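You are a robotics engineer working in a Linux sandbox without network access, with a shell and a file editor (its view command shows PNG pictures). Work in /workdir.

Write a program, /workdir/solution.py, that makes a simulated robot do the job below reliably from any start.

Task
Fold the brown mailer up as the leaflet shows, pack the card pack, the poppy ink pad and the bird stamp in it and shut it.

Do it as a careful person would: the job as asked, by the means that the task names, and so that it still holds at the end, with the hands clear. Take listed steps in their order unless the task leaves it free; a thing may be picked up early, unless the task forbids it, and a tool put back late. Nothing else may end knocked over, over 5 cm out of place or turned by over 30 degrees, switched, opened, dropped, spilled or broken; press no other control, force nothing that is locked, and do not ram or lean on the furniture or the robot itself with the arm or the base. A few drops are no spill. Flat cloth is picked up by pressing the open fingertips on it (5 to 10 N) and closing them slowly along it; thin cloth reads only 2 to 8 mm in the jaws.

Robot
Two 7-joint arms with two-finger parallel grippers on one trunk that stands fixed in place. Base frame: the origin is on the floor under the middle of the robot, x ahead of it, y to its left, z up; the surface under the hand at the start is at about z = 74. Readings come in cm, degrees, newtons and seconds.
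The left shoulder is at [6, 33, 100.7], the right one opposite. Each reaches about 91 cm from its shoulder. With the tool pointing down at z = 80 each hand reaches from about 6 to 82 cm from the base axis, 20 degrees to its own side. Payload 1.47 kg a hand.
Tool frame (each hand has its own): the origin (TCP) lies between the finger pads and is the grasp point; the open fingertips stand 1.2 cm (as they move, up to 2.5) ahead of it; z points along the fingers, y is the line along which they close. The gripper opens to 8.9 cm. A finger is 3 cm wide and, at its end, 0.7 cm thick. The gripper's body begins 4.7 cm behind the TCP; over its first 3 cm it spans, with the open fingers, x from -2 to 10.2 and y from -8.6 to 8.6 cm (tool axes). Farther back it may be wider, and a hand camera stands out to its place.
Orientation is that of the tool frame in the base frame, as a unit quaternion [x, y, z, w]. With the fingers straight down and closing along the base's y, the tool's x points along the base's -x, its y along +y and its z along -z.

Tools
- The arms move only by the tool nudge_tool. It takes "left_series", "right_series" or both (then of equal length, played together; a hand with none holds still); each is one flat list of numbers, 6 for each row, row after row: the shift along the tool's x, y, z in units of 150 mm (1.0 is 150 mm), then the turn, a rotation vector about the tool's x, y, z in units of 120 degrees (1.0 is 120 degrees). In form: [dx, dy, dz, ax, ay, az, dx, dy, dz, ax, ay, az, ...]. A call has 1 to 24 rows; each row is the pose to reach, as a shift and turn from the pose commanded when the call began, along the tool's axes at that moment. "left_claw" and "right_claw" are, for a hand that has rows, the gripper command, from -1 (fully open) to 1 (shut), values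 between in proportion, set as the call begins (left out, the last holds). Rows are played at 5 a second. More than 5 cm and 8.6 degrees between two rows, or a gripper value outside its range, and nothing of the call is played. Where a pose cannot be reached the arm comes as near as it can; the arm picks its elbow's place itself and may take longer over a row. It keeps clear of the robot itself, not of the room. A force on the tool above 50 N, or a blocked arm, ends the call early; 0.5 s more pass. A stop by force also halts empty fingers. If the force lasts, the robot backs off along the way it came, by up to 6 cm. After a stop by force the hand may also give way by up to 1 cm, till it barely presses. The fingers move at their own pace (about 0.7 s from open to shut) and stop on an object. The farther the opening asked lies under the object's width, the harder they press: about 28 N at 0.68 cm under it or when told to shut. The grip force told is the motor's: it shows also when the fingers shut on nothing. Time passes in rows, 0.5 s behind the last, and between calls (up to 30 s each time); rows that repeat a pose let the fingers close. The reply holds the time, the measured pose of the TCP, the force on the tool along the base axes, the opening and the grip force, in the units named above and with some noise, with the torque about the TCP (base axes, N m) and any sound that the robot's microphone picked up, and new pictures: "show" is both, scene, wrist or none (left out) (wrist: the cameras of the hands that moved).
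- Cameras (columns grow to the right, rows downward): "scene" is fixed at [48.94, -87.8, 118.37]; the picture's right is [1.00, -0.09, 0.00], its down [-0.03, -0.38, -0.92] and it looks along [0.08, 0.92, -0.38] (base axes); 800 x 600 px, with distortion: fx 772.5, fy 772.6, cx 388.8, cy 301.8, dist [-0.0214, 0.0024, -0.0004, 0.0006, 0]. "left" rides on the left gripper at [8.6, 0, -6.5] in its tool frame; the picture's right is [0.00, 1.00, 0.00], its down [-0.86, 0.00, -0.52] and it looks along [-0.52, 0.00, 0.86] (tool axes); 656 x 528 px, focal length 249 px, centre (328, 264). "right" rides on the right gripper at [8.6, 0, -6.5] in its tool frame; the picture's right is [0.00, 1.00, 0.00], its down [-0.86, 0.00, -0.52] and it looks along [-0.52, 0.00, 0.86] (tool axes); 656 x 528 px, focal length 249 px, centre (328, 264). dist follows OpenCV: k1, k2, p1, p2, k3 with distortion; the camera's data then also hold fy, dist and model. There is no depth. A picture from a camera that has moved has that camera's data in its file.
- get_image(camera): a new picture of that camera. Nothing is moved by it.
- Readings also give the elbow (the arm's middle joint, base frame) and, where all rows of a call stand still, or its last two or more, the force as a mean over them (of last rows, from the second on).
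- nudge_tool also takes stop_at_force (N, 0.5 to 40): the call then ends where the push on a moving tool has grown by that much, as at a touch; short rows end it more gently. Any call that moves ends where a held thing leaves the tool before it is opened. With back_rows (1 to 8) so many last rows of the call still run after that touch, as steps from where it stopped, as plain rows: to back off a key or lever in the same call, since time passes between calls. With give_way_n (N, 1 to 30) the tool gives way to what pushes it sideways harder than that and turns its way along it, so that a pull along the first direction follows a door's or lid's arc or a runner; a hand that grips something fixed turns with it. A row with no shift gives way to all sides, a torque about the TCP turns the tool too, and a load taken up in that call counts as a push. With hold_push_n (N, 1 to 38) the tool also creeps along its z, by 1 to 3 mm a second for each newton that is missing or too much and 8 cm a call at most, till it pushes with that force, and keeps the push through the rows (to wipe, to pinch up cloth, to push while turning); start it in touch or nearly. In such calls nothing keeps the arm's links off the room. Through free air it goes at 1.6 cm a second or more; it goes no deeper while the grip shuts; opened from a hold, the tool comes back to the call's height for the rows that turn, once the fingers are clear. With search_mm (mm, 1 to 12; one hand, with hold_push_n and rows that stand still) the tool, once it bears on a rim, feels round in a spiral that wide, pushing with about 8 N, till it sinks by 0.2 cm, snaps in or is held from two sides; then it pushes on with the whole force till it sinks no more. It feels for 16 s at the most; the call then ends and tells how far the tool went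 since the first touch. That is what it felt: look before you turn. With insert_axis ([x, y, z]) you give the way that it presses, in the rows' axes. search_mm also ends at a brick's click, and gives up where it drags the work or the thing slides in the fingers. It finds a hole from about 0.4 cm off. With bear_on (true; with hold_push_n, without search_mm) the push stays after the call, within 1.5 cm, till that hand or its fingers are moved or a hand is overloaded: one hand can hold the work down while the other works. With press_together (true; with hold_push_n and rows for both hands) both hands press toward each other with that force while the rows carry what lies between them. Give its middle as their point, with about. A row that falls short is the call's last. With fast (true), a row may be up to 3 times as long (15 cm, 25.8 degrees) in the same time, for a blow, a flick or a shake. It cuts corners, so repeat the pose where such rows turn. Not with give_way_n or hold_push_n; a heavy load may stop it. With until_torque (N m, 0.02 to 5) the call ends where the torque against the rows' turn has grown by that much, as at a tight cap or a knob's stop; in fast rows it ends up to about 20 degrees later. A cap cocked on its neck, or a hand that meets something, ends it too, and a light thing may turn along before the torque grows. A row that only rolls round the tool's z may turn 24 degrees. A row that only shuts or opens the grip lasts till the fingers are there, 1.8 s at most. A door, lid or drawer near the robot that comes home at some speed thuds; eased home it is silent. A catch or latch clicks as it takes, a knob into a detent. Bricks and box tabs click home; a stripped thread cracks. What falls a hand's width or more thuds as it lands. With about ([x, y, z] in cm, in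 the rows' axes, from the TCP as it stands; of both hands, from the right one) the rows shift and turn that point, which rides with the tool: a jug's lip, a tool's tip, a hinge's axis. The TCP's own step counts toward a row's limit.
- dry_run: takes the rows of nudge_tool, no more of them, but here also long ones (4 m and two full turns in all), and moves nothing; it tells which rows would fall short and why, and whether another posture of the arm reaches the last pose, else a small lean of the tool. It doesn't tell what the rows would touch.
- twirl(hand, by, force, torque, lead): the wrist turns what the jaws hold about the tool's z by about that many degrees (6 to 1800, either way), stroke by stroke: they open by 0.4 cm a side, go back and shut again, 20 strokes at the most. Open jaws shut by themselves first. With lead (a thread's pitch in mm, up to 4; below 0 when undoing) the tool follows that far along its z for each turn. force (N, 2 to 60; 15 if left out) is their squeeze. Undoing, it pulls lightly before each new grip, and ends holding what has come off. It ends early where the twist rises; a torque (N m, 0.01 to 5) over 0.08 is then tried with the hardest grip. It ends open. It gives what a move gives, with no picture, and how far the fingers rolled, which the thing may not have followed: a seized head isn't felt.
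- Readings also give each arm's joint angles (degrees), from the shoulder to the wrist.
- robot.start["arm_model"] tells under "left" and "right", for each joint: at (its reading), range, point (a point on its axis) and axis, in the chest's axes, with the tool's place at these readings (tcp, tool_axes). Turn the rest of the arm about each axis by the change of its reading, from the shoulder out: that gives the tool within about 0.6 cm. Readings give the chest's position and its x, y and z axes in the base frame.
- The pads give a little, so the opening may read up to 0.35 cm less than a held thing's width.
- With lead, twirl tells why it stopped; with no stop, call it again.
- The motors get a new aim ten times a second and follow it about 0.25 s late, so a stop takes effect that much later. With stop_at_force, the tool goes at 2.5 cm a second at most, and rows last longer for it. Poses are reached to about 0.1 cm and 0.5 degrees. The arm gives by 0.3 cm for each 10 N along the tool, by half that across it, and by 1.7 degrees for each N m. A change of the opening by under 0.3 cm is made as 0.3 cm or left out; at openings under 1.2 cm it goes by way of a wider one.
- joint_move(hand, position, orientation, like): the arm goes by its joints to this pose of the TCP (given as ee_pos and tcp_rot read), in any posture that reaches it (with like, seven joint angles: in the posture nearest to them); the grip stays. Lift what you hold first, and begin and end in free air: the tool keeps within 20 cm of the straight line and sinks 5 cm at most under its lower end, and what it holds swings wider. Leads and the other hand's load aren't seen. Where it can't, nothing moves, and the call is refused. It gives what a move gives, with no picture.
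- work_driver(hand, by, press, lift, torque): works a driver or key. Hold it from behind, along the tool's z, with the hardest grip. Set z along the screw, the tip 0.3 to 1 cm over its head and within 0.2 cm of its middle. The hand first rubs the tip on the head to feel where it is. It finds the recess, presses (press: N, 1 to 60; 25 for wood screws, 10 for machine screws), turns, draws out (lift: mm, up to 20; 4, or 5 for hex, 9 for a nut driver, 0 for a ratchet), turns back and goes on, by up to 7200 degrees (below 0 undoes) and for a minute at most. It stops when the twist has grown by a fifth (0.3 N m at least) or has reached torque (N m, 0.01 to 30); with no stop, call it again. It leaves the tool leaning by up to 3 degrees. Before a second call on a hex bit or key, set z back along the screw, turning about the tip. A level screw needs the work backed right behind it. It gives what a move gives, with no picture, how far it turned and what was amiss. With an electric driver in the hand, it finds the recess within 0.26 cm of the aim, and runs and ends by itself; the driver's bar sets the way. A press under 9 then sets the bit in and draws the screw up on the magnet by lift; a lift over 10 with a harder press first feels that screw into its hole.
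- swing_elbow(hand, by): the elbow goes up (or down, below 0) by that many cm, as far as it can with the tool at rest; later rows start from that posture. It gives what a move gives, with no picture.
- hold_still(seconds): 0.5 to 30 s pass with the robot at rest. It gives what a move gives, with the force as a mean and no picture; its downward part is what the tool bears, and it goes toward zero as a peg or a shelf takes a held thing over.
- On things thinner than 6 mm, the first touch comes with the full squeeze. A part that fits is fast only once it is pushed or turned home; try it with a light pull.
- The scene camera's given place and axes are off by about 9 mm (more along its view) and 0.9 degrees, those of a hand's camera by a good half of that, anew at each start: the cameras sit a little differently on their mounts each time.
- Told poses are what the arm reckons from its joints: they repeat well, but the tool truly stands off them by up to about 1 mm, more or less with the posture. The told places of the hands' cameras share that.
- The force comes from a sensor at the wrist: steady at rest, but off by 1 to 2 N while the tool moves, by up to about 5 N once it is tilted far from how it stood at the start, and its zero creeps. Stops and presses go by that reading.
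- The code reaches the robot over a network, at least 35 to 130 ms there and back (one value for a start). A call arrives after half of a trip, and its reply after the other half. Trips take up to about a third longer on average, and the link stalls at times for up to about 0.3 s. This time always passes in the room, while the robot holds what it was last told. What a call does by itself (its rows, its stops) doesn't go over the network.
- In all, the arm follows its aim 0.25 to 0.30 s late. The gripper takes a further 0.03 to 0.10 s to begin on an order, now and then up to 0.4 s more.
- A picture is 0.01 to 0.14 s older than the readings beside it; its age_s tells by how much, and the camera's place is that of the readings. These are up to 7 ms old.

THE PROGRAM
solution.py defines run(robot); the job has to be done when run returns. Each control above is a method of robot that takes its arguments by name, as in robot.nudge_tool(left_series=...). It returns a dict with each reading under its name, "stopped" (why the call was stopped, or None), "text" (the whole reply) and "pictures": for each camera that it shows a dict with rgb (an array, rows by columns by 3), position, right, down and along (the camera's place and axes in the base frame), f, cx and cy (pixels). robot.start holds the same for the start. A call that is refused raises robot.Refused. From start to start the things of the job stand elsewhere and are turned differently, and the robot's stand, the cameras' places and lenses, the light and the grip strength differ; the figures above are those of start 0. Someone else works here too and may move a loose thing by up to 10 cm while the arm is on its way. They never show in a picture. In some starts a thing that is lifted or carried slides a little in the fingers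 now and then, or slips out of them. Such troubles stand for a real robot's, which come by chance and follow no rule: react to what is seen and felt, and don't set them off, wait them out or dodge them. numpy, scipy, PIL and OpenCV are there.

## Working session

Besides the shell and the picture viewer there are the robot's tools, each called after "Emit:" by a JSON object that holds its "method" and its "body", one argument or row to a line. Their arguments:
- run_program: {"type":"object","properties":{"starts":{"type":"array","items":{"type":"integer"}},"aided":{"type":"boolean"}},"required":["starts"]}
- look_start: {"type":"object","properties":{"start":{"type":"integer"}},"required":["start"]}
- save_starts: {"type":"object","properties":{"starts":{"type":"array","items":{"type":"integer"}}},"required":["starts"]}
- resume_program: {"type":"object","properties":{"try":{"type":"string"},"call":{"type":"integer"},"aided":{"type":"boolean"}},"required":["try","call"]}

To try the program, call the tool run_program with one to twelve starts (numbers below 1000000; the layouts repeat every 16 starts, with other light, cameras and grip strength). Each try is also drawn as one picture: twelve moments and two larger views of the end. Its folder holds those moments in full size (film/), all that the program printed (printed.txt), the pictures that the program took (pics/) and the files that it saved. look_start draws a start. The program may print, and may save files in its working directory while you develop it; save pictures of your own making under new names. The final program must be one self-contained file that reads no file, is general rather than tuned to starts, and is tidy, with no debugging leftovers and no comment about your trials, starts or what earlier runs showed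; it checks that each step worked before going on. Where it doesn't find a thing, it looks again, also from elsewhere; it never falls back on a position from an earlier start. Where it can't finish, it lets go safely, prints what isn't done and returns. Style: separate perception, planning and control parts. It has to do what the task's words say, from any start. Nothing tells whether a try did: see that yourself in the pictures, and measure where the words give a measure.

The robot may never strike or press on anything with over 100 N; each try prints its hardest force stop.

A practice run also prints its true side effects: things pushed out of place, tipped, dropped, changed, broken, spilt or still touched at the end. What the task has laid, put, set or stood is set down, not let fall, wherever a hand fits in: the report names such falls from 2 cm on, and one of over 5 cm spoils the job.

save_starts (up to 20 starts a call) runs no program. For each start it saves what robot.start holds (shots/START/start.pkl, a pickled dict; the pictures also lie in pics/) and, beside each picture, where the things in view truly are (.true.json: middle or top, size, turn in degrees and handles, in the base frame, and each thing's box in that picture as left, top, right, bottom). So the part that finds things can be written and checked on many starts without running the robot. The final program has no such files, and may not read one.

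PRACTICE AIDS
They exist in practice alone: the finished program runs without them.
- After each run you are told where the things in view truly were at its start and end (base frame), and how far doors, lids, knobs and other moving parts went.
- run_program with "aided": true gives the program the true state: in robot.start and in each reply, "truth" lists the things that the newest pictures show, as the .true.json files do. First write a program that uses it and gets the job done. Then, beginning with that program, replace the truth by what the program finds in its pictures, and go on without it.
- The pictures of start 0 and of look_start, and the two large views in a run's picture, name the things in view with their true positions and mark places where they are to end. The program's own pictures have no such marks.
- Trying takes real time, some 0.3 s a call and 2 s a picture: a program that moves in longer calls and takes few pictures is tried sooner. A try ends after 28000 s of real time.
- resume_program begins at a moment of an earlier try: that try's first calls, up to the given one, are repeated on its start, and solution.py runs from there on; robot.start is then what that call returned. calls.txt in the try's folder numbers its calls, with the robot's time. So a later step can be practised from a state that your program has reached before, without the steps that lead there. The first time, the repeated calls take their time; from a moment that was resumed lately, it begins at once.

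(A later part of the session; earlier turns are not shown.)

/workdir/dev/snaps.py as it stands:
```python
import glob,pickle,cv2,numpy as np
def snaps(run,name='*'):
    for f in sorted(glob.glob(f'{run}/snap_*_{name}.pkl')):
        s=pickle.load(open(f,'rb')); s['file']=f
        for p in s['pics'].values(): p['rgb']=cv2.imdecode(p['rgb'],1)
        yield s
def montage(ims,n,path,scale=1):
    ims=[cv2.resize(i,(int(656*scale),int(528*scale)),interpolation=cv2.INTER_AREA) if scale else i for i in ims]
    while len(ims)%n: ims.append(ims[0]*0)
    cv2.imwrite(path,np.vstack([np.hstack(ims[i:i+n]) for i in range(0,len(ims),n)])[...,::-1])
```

```bash
cd /workdir && grep -n "^def \|^class \|^    def " solution.py | sed -n 1,200p
```

```text
30:def sin(degrees):
34:def cos(degrees):
38:def unit(vector):
43:def turn_about(axis, degrees):
47:def angle_between(first, second):
51:def tip_ahead(opening):
56:class Pose:
59:    def __init__(self, place, axes):
63:    def shifted(self, shift):
66:    def raised(self, height):
69:    def backed(self, distance):
72:    def turned(self, pivot, axis, degrees):
76:    def pushing(self, force):
82:    def tip(self, opening=0.0):
86:class Frame:
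90:    def __init__(self, x, y, yaw, z=TABLE):
95:    def point(self, *local):
98:    def vector(self, *local):
101:    def local(self, point):
104:    def hand(self, hand, tip, lean=(0, 0), spin=0, opening=0.0):
114:    def touch(self, hand, spot, lean=(0, 0), spin=0, opening=0.0):
137:def mirrored(half):
142:def tab(y):
147:def panel_table():
181:def fold(angles):
195:class Mailer:
198:    def __init__(self, frame, angles=None):
202:    def moved(self, x=0.0, y=0.0, yaw=0.0):
206:    def folded(self, angles):
209:    def placed(self):
225:def panel_map():
233:def panel_rims(spacing=0.6):
246:def hangs_on(name, hinge):
255:def hand_outline(opening, own):
257:    def slab(x_from, x_to, y_from, y_to, z):
272:def colour_cast(warmth):
274:    def share(level):
280:class Camera:
283:    def __init__(self, hand):
289:class View:
292:    def __init__(self, camera, picture, hands):
311:    def update(self):
315:    def project(self, points):
319:    def rays(self, pixels):
324:    def read(image, pixels):
329:def first_hits(view, pixels, turns, shifts):
340:class Rims:
344:    def __init__(self, view, mailer):
369:    def steps(self, reach):
380:    def match(self, reach):
392:    def slopes(self, mailer, hinges):
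409:def search_place(views, mailer, reach, swing):
429:def fit_mailer(views, mailer, doubts, reaches=(14, 10, 7, 5, 4, 3, 3), calibrate=False):
461:def agreement(views, mailer):
471:def search_angle(views, mailer, hinge, doubt):
473:    def score(angle):
485:def track_mailer(views, mailer, doubts):
502:def refind_mailer(views, mailer, hinges):
514:def find_table_edge(views, mailer):
541:def spots(image, least):
546:def looks(view, name):
555:def face_scores(view, shade, size, places, yaws, margin):
571:def fit_face(view, shade, size, spot):
573:    def around(middle, reach, count):
586:def bears_animal(view, face, size):
594:def find_thing(view, name, level):
622:def blend(value, knots, table):
627:def pressing(pose, newtons):
631:def facing_poses(spot, stances):
637:def survey_poses(x, y):
643:def watch_pose(box, hand, along=-1):
648:def wide_watch_poses(box):
654:def folding_place(bench):
659:def packing_place(bench, y=15):
664:def parking_place(bench):
669:def drag_pose(bench, box, hand, height):
675:def way_between(start, goal):
680:def drag_frames(box, goal, gain):
690:def overhang_pose(box, height):
695:def see_saw_depth(box, bench):
701:def under_lid_pose(box, across, height=4.2):
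706:def beside_lid_path(box, angle):
711:def floor_hold_pose(box, height):
716:def wall_hold_pose(box, spot, height):
721:def behind_lid_pose(box, angle, across=9.5):
729:def front_wall_pose(box, angle, gap=0.0):
740:def front_wall_approach(box):
744:def pinch_pose(box, hand, across=4.5, height=3.8, along=-HALF_DEPTH):
749:def pinch_approach(box, hand):
753:def ear_paths(box, hand, end):
755:    def pose(across, along):
764:def ear_approach(box, hand):
768:def ear_hold_pose(box, height, across=-EAR_HINGE):
773:class SideWall:
776:    def __init__(self, box, hand):
779:    def pose(self, across, height, lean, spin=0, opening=0.0):
783:    def finger(self, which, across, height, lean, opening, spin=0):
788:    def behind(self, angle, radius, gap, lean, spin):
793:    def over(self, angle, radius, lean, spin=0, force=5):
800:    def tipping(self, holder, pivot, degrees):
804:    def beside_path(self):
807:    def raising_path(self):
812:    def creasing_path(self):
816:    def leaving_path(self):
819:    def gathering_path(self):
824:    def rolling_path(self):
827:    def closing_moves(self):
833:    def astride(self, height):
837:    def parting_path(self):
841:def goods_search_poses():
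845:class Grasp:
849:    def __init__(self, thing, width, spin, lean, slant):
852:    def taking(self, height):
857:    def carrying(self, box, spot):
863:def plan_grasp(thing, size, shoulder, box):
883:def lies_within(box, thing):
888:def lies_beside(box, thing):
894:def stacking_pose(box, grasp, height):
899:def lifting_path(box, grasp):
905:def carrying_path(box, grasp):
911:def leaving_box_path(box):
915:def tuck_pose(box, angle, back_wall):
923:def tuck_approach(box):
927:def wing_pose(box, hand, angle, gap=0.0, force=3):
939:def top_hold_pose(box, height):
944:def top_hold_approach(box):
949:class Lid:
956:    def __init__(self, box):
959:    def on_lid(self, angle, radius, gap=CARD / 2):
962:    def on_flap(self, angle, flap, radius):
965:    def by_rear_finger(self, spot, lean, opening):
969:    def by_front_finger(self, spot, angle):
977:    def astride(self, angle, gap=CARD / 2, opening=8.9):
981:    def steering_path(self):
988:    def shut(self):
996:class Trouble(Exception):
1000:def lean_and_heading(hand, axes):
1011:def rows_through(hand, start, poses, step, swing=8.0):
1032:class Arms:
1035:    def __init__(self, robot):
1041:    def pose(self, hand):
1044:    def force(self, hand):
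1047:    def opening(self, hand):
1050:    def squeezes(self, hand):
1053:    def picture(self, camera):
1056:    def call(self, name, **arguments):
1065:    def wait(self, seconds):
1068:    def move(self, paths, step=4.5, openings=None, **options):
1097:    def series(self, hand, poses):
1105:    def go(self, hand, *poses, opening=None, **options):
1108:    def grip(self, hand, opening, rows=3):
1112:    def push_down(self, hand, depth, most):
1122:    def take_posture(self, hand, joints, pose=None):
1137:def require(condition, otherwise):
1142:def apart(first, second):
1147:class Job:
1150:    def __init__(self, robot):
1161:    def box(self):
1164:    def angle(self, hinge):
1167:    def steps(self):
1189:    def attempt(self, step, hinges):
1203:    def views(self, hands=HANDS):
1209:    def expect(self, angles):
1212:    def look(self, worked=None, doubt=10, hands=HANDS):
1224:    def look_around(self, hinges):
1235:    def survey(self):
1258:    def hold_flat_wall(self, *spot):
1269:    def slide_to_place(self, hand):
1275:    def hold_front_wall(self, hand):
1291:    def hold_right_wall(self):
1299:    def release(self, hand):
1317:    def let_go(self):
1338:    def place_blank(self):
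1366:    def lift_lid(self):
1383:    def fold_back_wall(self):
1400:    def fold_front_wall(self):
1418:    def fold_ears(self, hand):
1433:    def hold_left_ears(self):
1457:    def raise_side(self, hand, pivot, degrees):
1470:    def roll_side(self, hand):
1483:    def lock_side(self, hand, clicks_before):
1497:    def fold_right_side(self):
1510:    def fold_left_side(self):
1520:    def slide_box(self):
1533:    def find(self, name, level):
1536:    def search(self, name):
1545:    def make_room(self, thing):
1552:    def bring_box_back(self):
1558:    def choose_grasp(self, name, thing):
1563:    def pick(self, name, thing):
1583:    def set_down(self, lowest):
1590:    def carry(self, grasp, *poses):
1597:    def carry_in(self, grasp):
1609:    def seen_in_box(self, name):
1614:    def fetch(self, name, thing):
1626:    def pack(self, name):
1637:    def fold_tuck_flap(self):
1657:    def fold_wing(self, hand):
1669:    def hold_wall_top(self):
1678:    def tuck_lid_in(self, lid, unloaded):
```

```bash
cd /workdir && sed -n 1518,1636p solution.py; for s in 401 406 409 412 413 416; do echo "== $s"; awk '$1>=225 && $1<=320' runs/058_start$s/calls.txt | awk '{printf "%s:%s:%s ", $1,$2,substr($4,1,5)}'; echo; done
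```

```text
        self.release("left")

    def slide_box(self):
        """Takes the box by its right wall to where both arms reach it."""
        self.place = packing_place(self.bench)
        self.hold_right_wall()
        self.look()
        self.slide_to_place("right")
        self.arms.go("left", watch_pose(self.box, "left"))
        self.release("right")
        shift, turn = apart(self.look({"back wall": 86}, 3), self.place)
        require(shift < 1.5 and turn < 5, "the box did not come along")

    # ---- packing

    def find(self, name, level):
        return find_thing(self.views(["right"])[0], name, level)

    def search(self, name):
        """Looks for one of the goods from one place after another."""
        for pose in goods_search_poses():
            self.arms.take_posture("right", GOODS_POSTURE, pose)
            thing = self.find(name, TABLE + TRAY_FLOOR)
            if thing:
                return thing
        raise Trouble(f"the {name} was not found")

    def make_room(self, thing):
        """Has the left hand draw the box aside if the thing lies close by it or the box is out of its place."""
        home = packing_place(self.bench)
        if lies_beside(home, thing) or apart(self.box, home)[0] > 3:
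            self.place = parking_place(self.bench)
            self.hold_front_wall("left")

    def bring_box_back(self):
        self.place = packing_place(self.bench)
        if self.holding["left"]:
            self.slide_to_place("left")
            self.release("left")

    def choose_grasp(self, name, thing):
        grasp = plan_grasp(thing, GOODS[name], self.shoulder, self.box)
        require(grasp, f"the {name} is out of reach")
        return grasp

    def pick(self, name, thing):
        """Looks once more from close above the thing, and grips it if it still lies there."""
        arms = self.arms
        for _ in range(5):
            self.make_room(thing)
            grasp = self.choose_grasp(name, thing)
            arms.go("right", grasp.taking(7), opening=grasp.width + 1.8)
            seen = self.find(name, TABLE + TRAY_FLOOR) or self.search(name)
            near, thing = apart(seen, thing)[0] < 2, seen
            if near:
                grasp = self.choose_grasp(name, thing)
                arms.go("right", grasp.taking(3), opening=grasp.width + 1.8)
                arms.go("right", grasp.taking(0.3), step=1, stop_at_force=8)
                if abs(arms.grip("right", grasp.width - 0.4) - grasp.width) < 0.25:
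                    self.holding["right"] = name
                    return grasp
                arms.grip("right", grasp.width + 1.8)
                arms.go("right", grasp.taking(7))
        raise Trouble(f"the {name} could not be gripped")

    def set_down(self, lowest):
        """Lowers the right hand toward this pose until its load rests, and opens it."""
        arms = self.arms
        arms.go("right", lowest, step=0.3, stop_at_force=4)
        self.holding["right"] = None
        arms.grip("right", arms.opening("right") + 1, 2)

    def carry(self, grasp, *poses):
        """Moves the right hand with its load. False if that slips out on the way."""
        self.arms.go("right", *poses)
        if self.arms.opening("right") < grasp.width - 0.25:
            self.holding["right"] = None
        return self.holding["right"] is not None

    def carry_in(self, grasp):
        """Takes what the right hand holds into the box. True if it was held until it rested there."""
        if not self.carry(grasp, *carrying_path(self.look(hands=["left"]), grasp)):
            return False
        box = self.look(hands=["left"])
        above = stacking_pose(box, grasp, CARRYING_HEIGHT)
        held = self.carry(grasp, above, stacking_pose(box, grasp, self.stack_height + 1.2))
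        if held:
            self.set_down(stacking_pose(box, grasp, CARD - 0.7))
        self.arms.go("right", above)
        return held

    def seen_in_box(self, name):
        view = self.views(["right"])[0]
        things = [find_thing(view, name, TABLE + height) for height in (CARD, self.stack_height)]
        return any(thing and lies_within(self.box, thing) for thing in things)

    def fetch(self, name, thing):
        """True if the thing has come into the box."""
        grasp = self.pick(name, thing)
        way_up = lifting_path(packing_place(self.bench), grasp)
        if not self.carry(grasp, *way_up):
            self.arms.go("right", way_up[-1].raised(8))
            return False
        self.bring_box_back()
        packed = self.carry_in(grasp) or self.seen_in_box(name)
        self.arms.go("right", *leaving_box_path(self.box))
        return packed

    def pack(self, name):
        """Stacks one of the goods in the middle of the box; if it slips out on the way, fetches it again."""
        for _ in range(4):
            thing = self.search(name)
            if lies_within(self.box, thing) or self.fetch(name, thing):
                self.stack_height += GOODS[name][2]
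                return
        raise Trouble(f"the {name} keeps slipping out")

    # ---- the lid

== 401
225:344.0:get_i 226:349.2:nudge 227:350.3:hold_ 228:350.4:get_i 229:351.8:nudge 230:353.6:nudge 231:355.5:nudge 232:357.3:nudge 233:359.9:nudge 234:364.0:joint 235:365.1:hold_ 236:365.1:get_i 237:369.9:nudge 238:370.9:hold_ 239:371.0:get_i 240:371.9:nudge 241:373.6:nudge 242:375.0:nudge 243:376.4:nudge 244:377.5:nudge 245:378.3:nudge 246:379.3:hold_ 247:379.4:get_i 248:380.7:nudge 249:381.8:hold_ 250:381.9:get_i 251:382.9:nudge 252:384.6:nudge 253:386.2:nudge 254:387.2:nudge 255:388.2:hold_ 256:388.3:get_i 257:392.5:nudge 258:393.6:hold_ 259:393.7:get_i 260:394.9:nudge 261:396.8:nudge 262:398.0:nudge 263:399.0:nudge 264:400.9:nudge 265:404.1:nudge 266:405.2:hold_ 267:405.2:get_i 268:405.3:get_i 269:407.6:nudge 270:409.8:nudge 271:411.3:nudge 272:412.1:nudge 273:412.9:nudge 274:418.4:nudge 275:419.6:nudge 276:420.8:joint 277:421.7:nudge 278:423.5:nudge 279:427.7:nudge 280:436.2:hold_ 281:438.2:nudge 282:439.6:nudge 283:444.0:nudge 284:445.2:joint 285:446.3:hold_ 286:446.4:get_i 287:446.4:get_i 288:448.5:nudge 289:452.1:nudge 290:460.6:hold_ 291:462.7:nudge 292:464.7:nudge 293:465.7:hold_ 294:465.8:get_i 295:465.9:get_i 296:468.1:nudge 297:470.9:nudge 298:471.9:hold_ 299:472.0:get_i 300:472.0:get_i 301:475.1:nudge 302:476.8:nudge 303:477.6:nudge 304:479.2:nudge 305:480.0:nudge 306:481.8:nudge 307:485.4:nudge 308:493.9:hold_ 309:496.0:nudge 310:497.2:nudge 311:498.3:hold_ 312:498.3:get_i 313:498.4:get_i 314:500.7:nudge 315:502.6:nudge 316:503.7:hold_ 317:503.8:get_i 318:503.8:get_i 319:509.3:nudge 320:511.2:nudge 
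== 406
225:350.4:get_i 226:352.4:nudge 227:353.5:hold_ 228:353.6:get_i 229:355.3:nudge 230:357.8:nudge 231:359.5:nudge 232:360.5:nudge 233:361.6:hold_ 234:361.6:get_i 235:367.2:nudge 236:368.5:nudge 237:369.6:hold_ 238:369.7:get_i 239:371.0:nudge 240:372.9:nudge 241:374.1:nudge 242:375.3:nudge 243:377.3:nudge 244:381.4:joint 245:382.5:hold_ 246:382.6:get_i 247:385.2:nudge 248:386.3:hold_ 249:386.4:get_i 250:388.3:nudge 251:390.1:nudge 252:391.6:nudge 253:393.0:nudge 254:394.0:nudge 255:395.7:nudge 256:396.8:hold_ 257:396.8:get_i 258:398.0:nudge 259:399.1:hold_ 260:399.2:get_i 261:401.1:nudge 262:403.6:nudge 263:405.6:nudge 264:406.8:nudge 265:407.8:hold_ 266:407.9:get_i 267:413.4:nudge 268:414.4:nudge 269:415.4:hold_ 270:415.5:get_i 271:416.8:nudge 272:418.6:nudge 273:419.9:nudge 274:421.1:nudge 275:423.7:nudge 276:426.9:nudge 277:428.0:hold_ 278:428.1:get_i 279:428.2:get_i 280:430.5:nudge 281:433.1:nudge 282:434.0:nudge 283:434.8:nudge 284:435.6:nudge 285:441.2:nudge 286:443.1:nudge 287:444.9:joint 288:445.9:nudge 289:447.7:nudge 290:452.0:nudge 291:460.6:hold_ 292:463.4:nudge 293:465.0:nudge 294:469.5:nudge 295:471.7:joint 296:472.7:hold_ 297:472.8:get_i 298:472.9:get_i 299:475.0:nudge 300:478.6:nudge 301:487.2:hold_ 302:489.2:nudge 303:490.6:nudge 304:491.7:hold_ 305:491.9:get_i 306:492.0:get_i 307:494.3:nudge 308:496.3:nudge 309:497.4:hold_ 310:497.5:get_i 311:497.6:get_i 312:499.9:nudge 313:501.7:nudge 314:502.5:nudge 315:503.4:nudge 316:504.2:nudge 317:506.0:nudge 318:509.6:nudge 319:518.2:hold_ 320:520.3:nudge 
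== 409
225:350.6:get_i 226:356.1:nudge 227:357.1:nudge 228:358.1:hold_ 229:358.1:get_i 230:359.5:nudge 231:361.0:nudge 232:362.1:nudge 233:363.3:nudge 234:365.2:nudge 235:369.3:joint 236:370.3:hold_ 237:370.4:get_i 238:372.5:joint 239:373.6:hold_ 240:373.6:get_i 241:379.4:nudge 242:380.4:hold_ 243:380.4:get_i 244:381.5:nudge 245:383.1:nudge 246:384.5:nudge 247:385.7:nudge 248:386.7:hold_ 249:386.8:get_i 250:391.2:nudge 251:392.3:hold_ 252:392.3:get_i 253:393.6:nudge 254:395.4:nudge 255:396.6:nudge 256:397.7:nudge 257:399.5:nudge 258:402.7:nudge 259:403.8:hold_ 260:403.8:get_i 261:403.9:get_i 262:406.1:nudge 263:407.9:nudge 264:408.7:nudge 265:409.5:nudge 266:410.3:nudge 267:415.6:nudge 268:416.6:nudge 269:418.3:joint 270:419.4:nudge 271:421.4:nudge 272:425.6:nudge 273:434.1:hold_ 274:436.1:nudge 275:437.5:nudge 276:442.0:nudge 277:443.8:joint 278:444.9:hold_ 279:444.9:get_i 280:444.9:get_i 281:446.9:nudge 282:451.3:nudge 283:459.8:hold_ 284:462.0:nudge 285:463.3:nudge 286:464.3:hold_ 287:464.4:get_i 288:464.4:get_i 289:466.9:nudge 290:468.9:nudge 291:470.0:hold_ 292:470.0:get_i 293:470.1:get_i 294:473.1:nudge 295:474.9:nudge 296:475.7:nudge 297:476.5:nudge 298:477.3:nudge 299:479.1:nudge 300:482.7:nudge 301:491.2:hold_ 302:493.2:nudge 303:494.4:nudge 304:495.4:hold_ 305:495.5:get_i 306:495.5:get_i 307:498.4:nudge 308:500.4:nudge 309:501.5:hold_ 310:501.5:get_i 311:501.6:get_i 312:507.1:nudge 313:508.2:nudge 314:509.6:nudge 315:513.2:nudge 316:516.2:nudge 317:517.5:nudge 318:518.7:nudge 319:519.9:nudge 320:521.2:nudge 
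== 412
225:339.1:get_i 226:343.2:nudge 227:344.2:hold_ 228:344.3:get_i 229:345.7:nudge 230:347.6:nudge 231:348.8:nudge 232:350.0:nudge 233:351.8:nudge 234:355.8:joint 235:356.8:hold_ 236:356.9:get_i 237:361.5:nudge 238:362.5:hold_ 239:362.6:get_i 240:363.6:nudge 241:365.3:nudge 242:366.7:nudge 243:367.9:nudge 244:369.0:hold_ 245:369.0:get_i 246:373.1:nudge 247:374.2:hold_ 248:374.2:get_i 249:375.7:nudge 250:377.6:nudge 251:378.9:nudge 252:380.1:nudge 253:382.7:nudge 254:386.9:joint 255:387.9:hold_ 256:388.0:get_i 257:393.0:nudge 258:394.1:hold_ 259:394.1:get_i 260:395.1:nudge 261:396.8:nudge 262:398.2:nudge 263:399.2:nudge 264:400.3:hold_ 265:400.3:get_i 266:405.2:nudge 267:406.3:hold_ 268:406.3:get_i 269:407.6:nudge 270:409.5:nudge 271:410.8:nudge 272:412.6:nudge 273:414.4:nudge 274:417.6:nudge 275:418.7:hold_ 276:418.7:get_i 277:418.8:get_i 278:421.1:nudge 279:422.9:nudge 280:423.7:nudge 281:424.5:nudge 282:425.4:nudge 283:431.6:nudge 284:432.7:nudge 285:434.5:joint 286:435.6:nudge 287:437.6:nudge 288:441.8:nudge 289:450.3:hold_ 290:452.4:nudge 291:454.0:nudge 292:458.4:nudge 293:460.2:joint 294:461.3:hold_ 295:461.4:get_i 296:461.4:get_i 297:463.5:nudge 298:467.3:nudge 299:475.8:hold_ 300:477.9:nudge 301:479.2:nudge 302:480.3:hold_ 303:480.3:get_i 304:480.4:get_i 305:482.7:nudge 306:484.7:nudge 307:485.8:hold_ 308:485.9:get_i 309:485.9:get_i 310:488.2:nudge 311:490.0:nudge 312:490.8:nudge 313:491.6:nudge 314:492.4:nudge 315:494.3:nudge 316:498.1:nudge 317:506.6:hold_ 318:508.7:nudge 319:510.0:nudge 320:511.1:hold_ 
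== 413
225:360.4:nudge 226:364.2:joint 227:365.3:hold_ 228:365.4:get_i 229:368.3:nudge 230:369.4:hold_ 231:369.5:get_i 232:371.2:nudge 233:373.7:nudge 234:375.8:nudge 235:377.0:nudge 236:378.1:hold_ 237:378.2:get_i 238:383.5:nudge 239:384.6:hold_ 240:384.7:get_i 241:386.1:nudge 242:387.4:nudge 243:388.7:nudge 244:389.9:nudge 245:391.9:nudge 246:396.0:joint 247:397.1:hold_ 248:397.2:get_i 249:400.5:nudge 250:401.6:hold_ 251:401.7:get_i 252:404.4:joint 253:405.5:hold_ 254:405.5:get_i 255:408.8:nudge 256:409.8:hold_ 257:409.9:get_i 258:411.8:nudge 259:414.3:nudge 260:416.3:nudge 261:417.9:nudge 262:419.0:hold_ 263:419.1:get_i 264:424.1:nudge 265:425.2:hold_ 266:425.3:get_i 267:426.7:nudge 268:428.4:nudge 269:429.6:nudge 270:430.9:nudge 271:432.7:nudge 272:436.3:nudge 273:437.4:hold_ 274:437.5:get_i 275:437.6:get_i 276:440.1:nudge 277:442.0:nudge 278:442.8:nudge 279:443.6:nudge 280:444.5:nudge 281:449.9:nudge 282:451.0:nudge 283:452.1:joint 284:453.1:nudge 285:455.2:nudge 286:459.4:nudge 287:468.0:hold_ 288:470.1:nudge 289:471.5:nudge 290:475.9:nudge 291:477.9:joint 292:478.9:hold_ 293:479.0:get_i 294:479.1:get_i 295:481.2:nudge 296:484.9:nudge 297:493.5:hold_ 298:495.5:nudge 299:496.9:nudge 300:498.0:hold_ 301:498.1:get_i 302:498.1:get_i 303:500.2:nudge 304:502.3:nudge 305:503.4:hold_ 306:503.5:get_i 307:503.6:get_i 308:506.7:nudge 309:509.3:nudge 310:510.1:nudge 311:510.9:nudge 312:511.8:nudge 313:513.6:nudge 314:517.3:nudge 315:525.9:hold_ 316:527.9:nudge 317:529.2:nudge 318:530.2:hold_ 319:530.3:get_i 320:530.4:get_i 
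== 416
225:348.7:hold_ 226:348.7:get_i 227:350.6:nudge 228:351.7:hold_ 229:351.9:get_i 230:352.8:nudge 231:354.5:nudge 232:356.1:nudge 233:357.1:nudge 234:358.2:hold_ 235:358.3:get_i 236:363.8:nudge 237:365.4:nudge 238:366.5:hold_ 239:366.5:get_i 240:368.0:nudge 241:369.9:nudge 242:371.1:nudge 243:372.9:nudge 244:375.6:nudge 245:379.7:joint 246:380.8:hold_ 247:380.9:get_i 248:383.1:nudge 249:384.1:hold_ 250:384.2:get_i 251:385.2:nudge 252:387.0:nudge 253:388.6:nudge 254:390.9:nudge 255:392.1:nudge 256:392.9:nudge 257:393.9:hold_ 258:394.0:get_i 259:395.0:nudge 260:396.1:hold_ 261:396.1:get_i 262:397.2:nudge 263:398.9:nudge 264:400.3:nudge 265:401.4:nudge 266:402.4:hold_ 267:402.5:get_i 268:408.0:nudge 269:409.4:nudge 270:410.4:hold_ 271:410.5:get_i 272:411.8:nudge 273:413.8:nudge 274:415.0:nudge 275:416.2:nudge 276:418.0:nudge 277:421.2:nudge 278:422.3:hold_ 279:422.4:get_i 280:422.4:get_i 281:424.8:nudge 282:426.6:nudge 283:427.5:nudge 284:428.3:nudge 285:429.1:nudge 286:434.6:nudge 287:435.7:nudge 288:436.6:joint 289:437.6:nudge 290:439.4:nudge 291:443.7:nudge 292:452.2:hold_ 293:454.3:nudge 294:455.7:nudge 295:460.1:nudge 296:462.0:joint 297:463.1:hold_ 298:463.1:get_i 299:463.2:get_i 300:465.3:nudge 301:468.9:nudge 302:477.4:hold_ 303:479.5:nudge 304:480.7:nudge 305:481.8:hold_ 306:481.8:get_i 307:481.9:get_i 308:484.2:nudge 309:486.2:nudge 310:487.3:hold_ 311:487.4:get_i 312:487.4:get_i 313:489.9:nudge 314:491.7:nudge 315:492.6:nudge 316:493.4:nudge 317:494.3:nudge 318:496.2:nudge 319:499.9:nudge 320:508.4:hold_ 
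```

```bash
cd /workdir && python3 - <<'E'
import glob,cv2,numpy as np,sys
sys.path.insert(0,'dev')
from snaps import montage
sel={'401':['273_right','276_right','285_right','288_right','294_left','298_left'],
     '406':['282_right','285_right','294_right','297_right','303_left','308_left'],
     '416':['285_right','288_right','297_right','300_right','306_left','311_left'],
     '413':['237_right','241_right','244_right','285_right','288_right','292_right'],
     '409':['275_right','278_right','281_right','288_left','291_left','299_left'],
     '412':['248_right','252_right','255_right','261_left','265_left','273_right']}
ims=[]
for s,fs in sel.items():
    for f in fs:
        im=cv2.imread(f'runs/058_start{s}/pics/{f}.png')[...,::-1].copy()
        cv2.putText(im,s+' '+f,(10,35),0,1.1,(255,255,0),2)
        ims.append(im)
montage(ims,6,'v/final_extra.png',0.48)
E
```

```text
(no output)
```

View /workdir/v/final_extra.png

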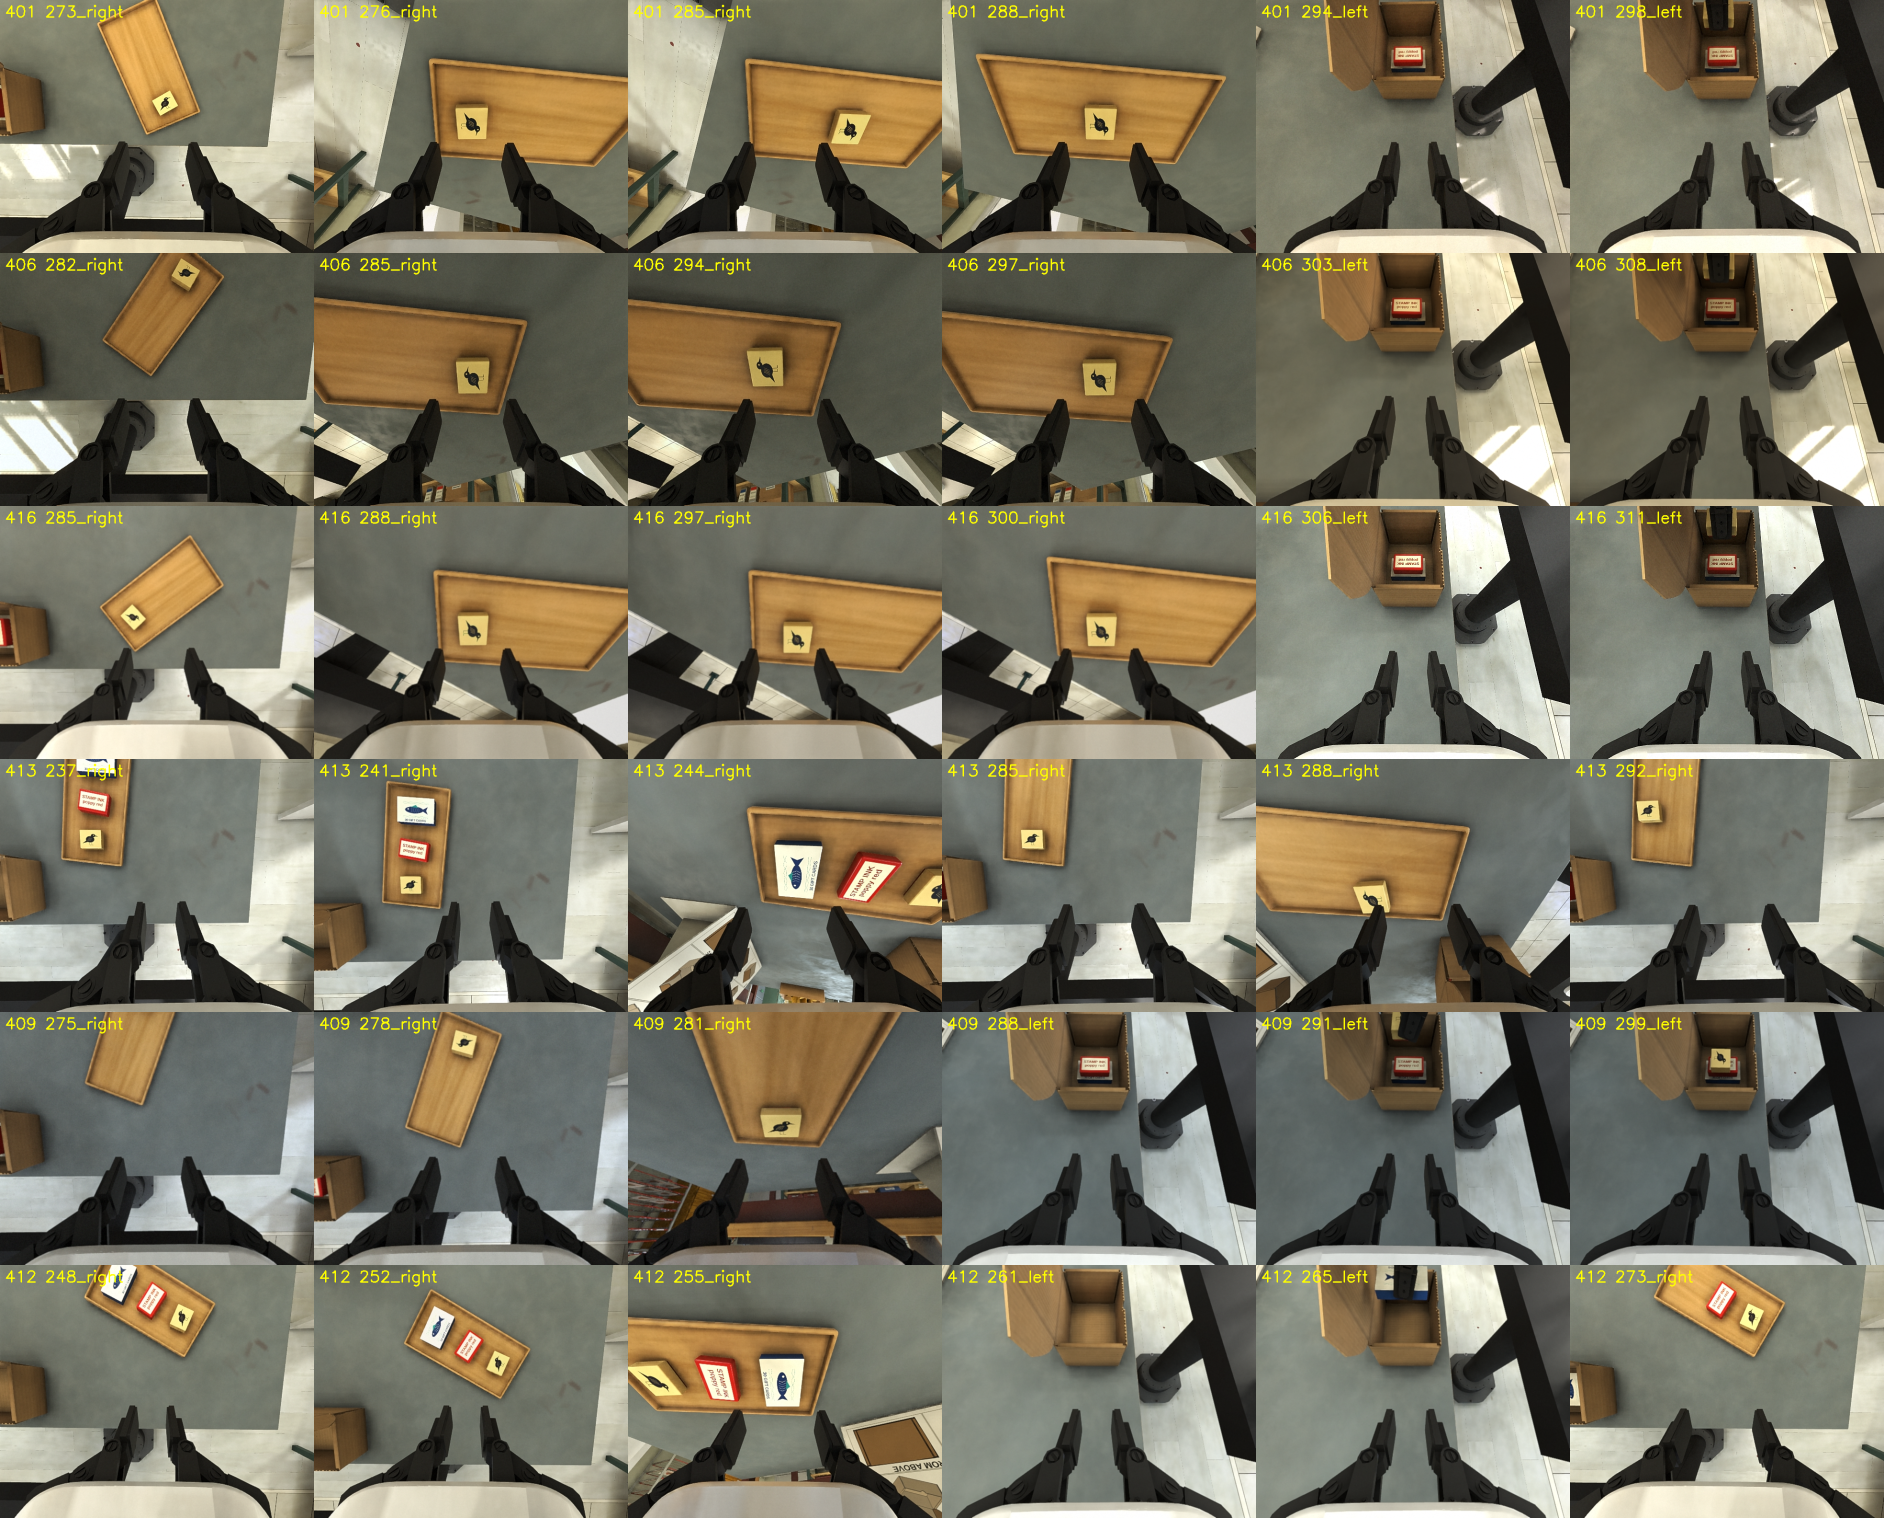

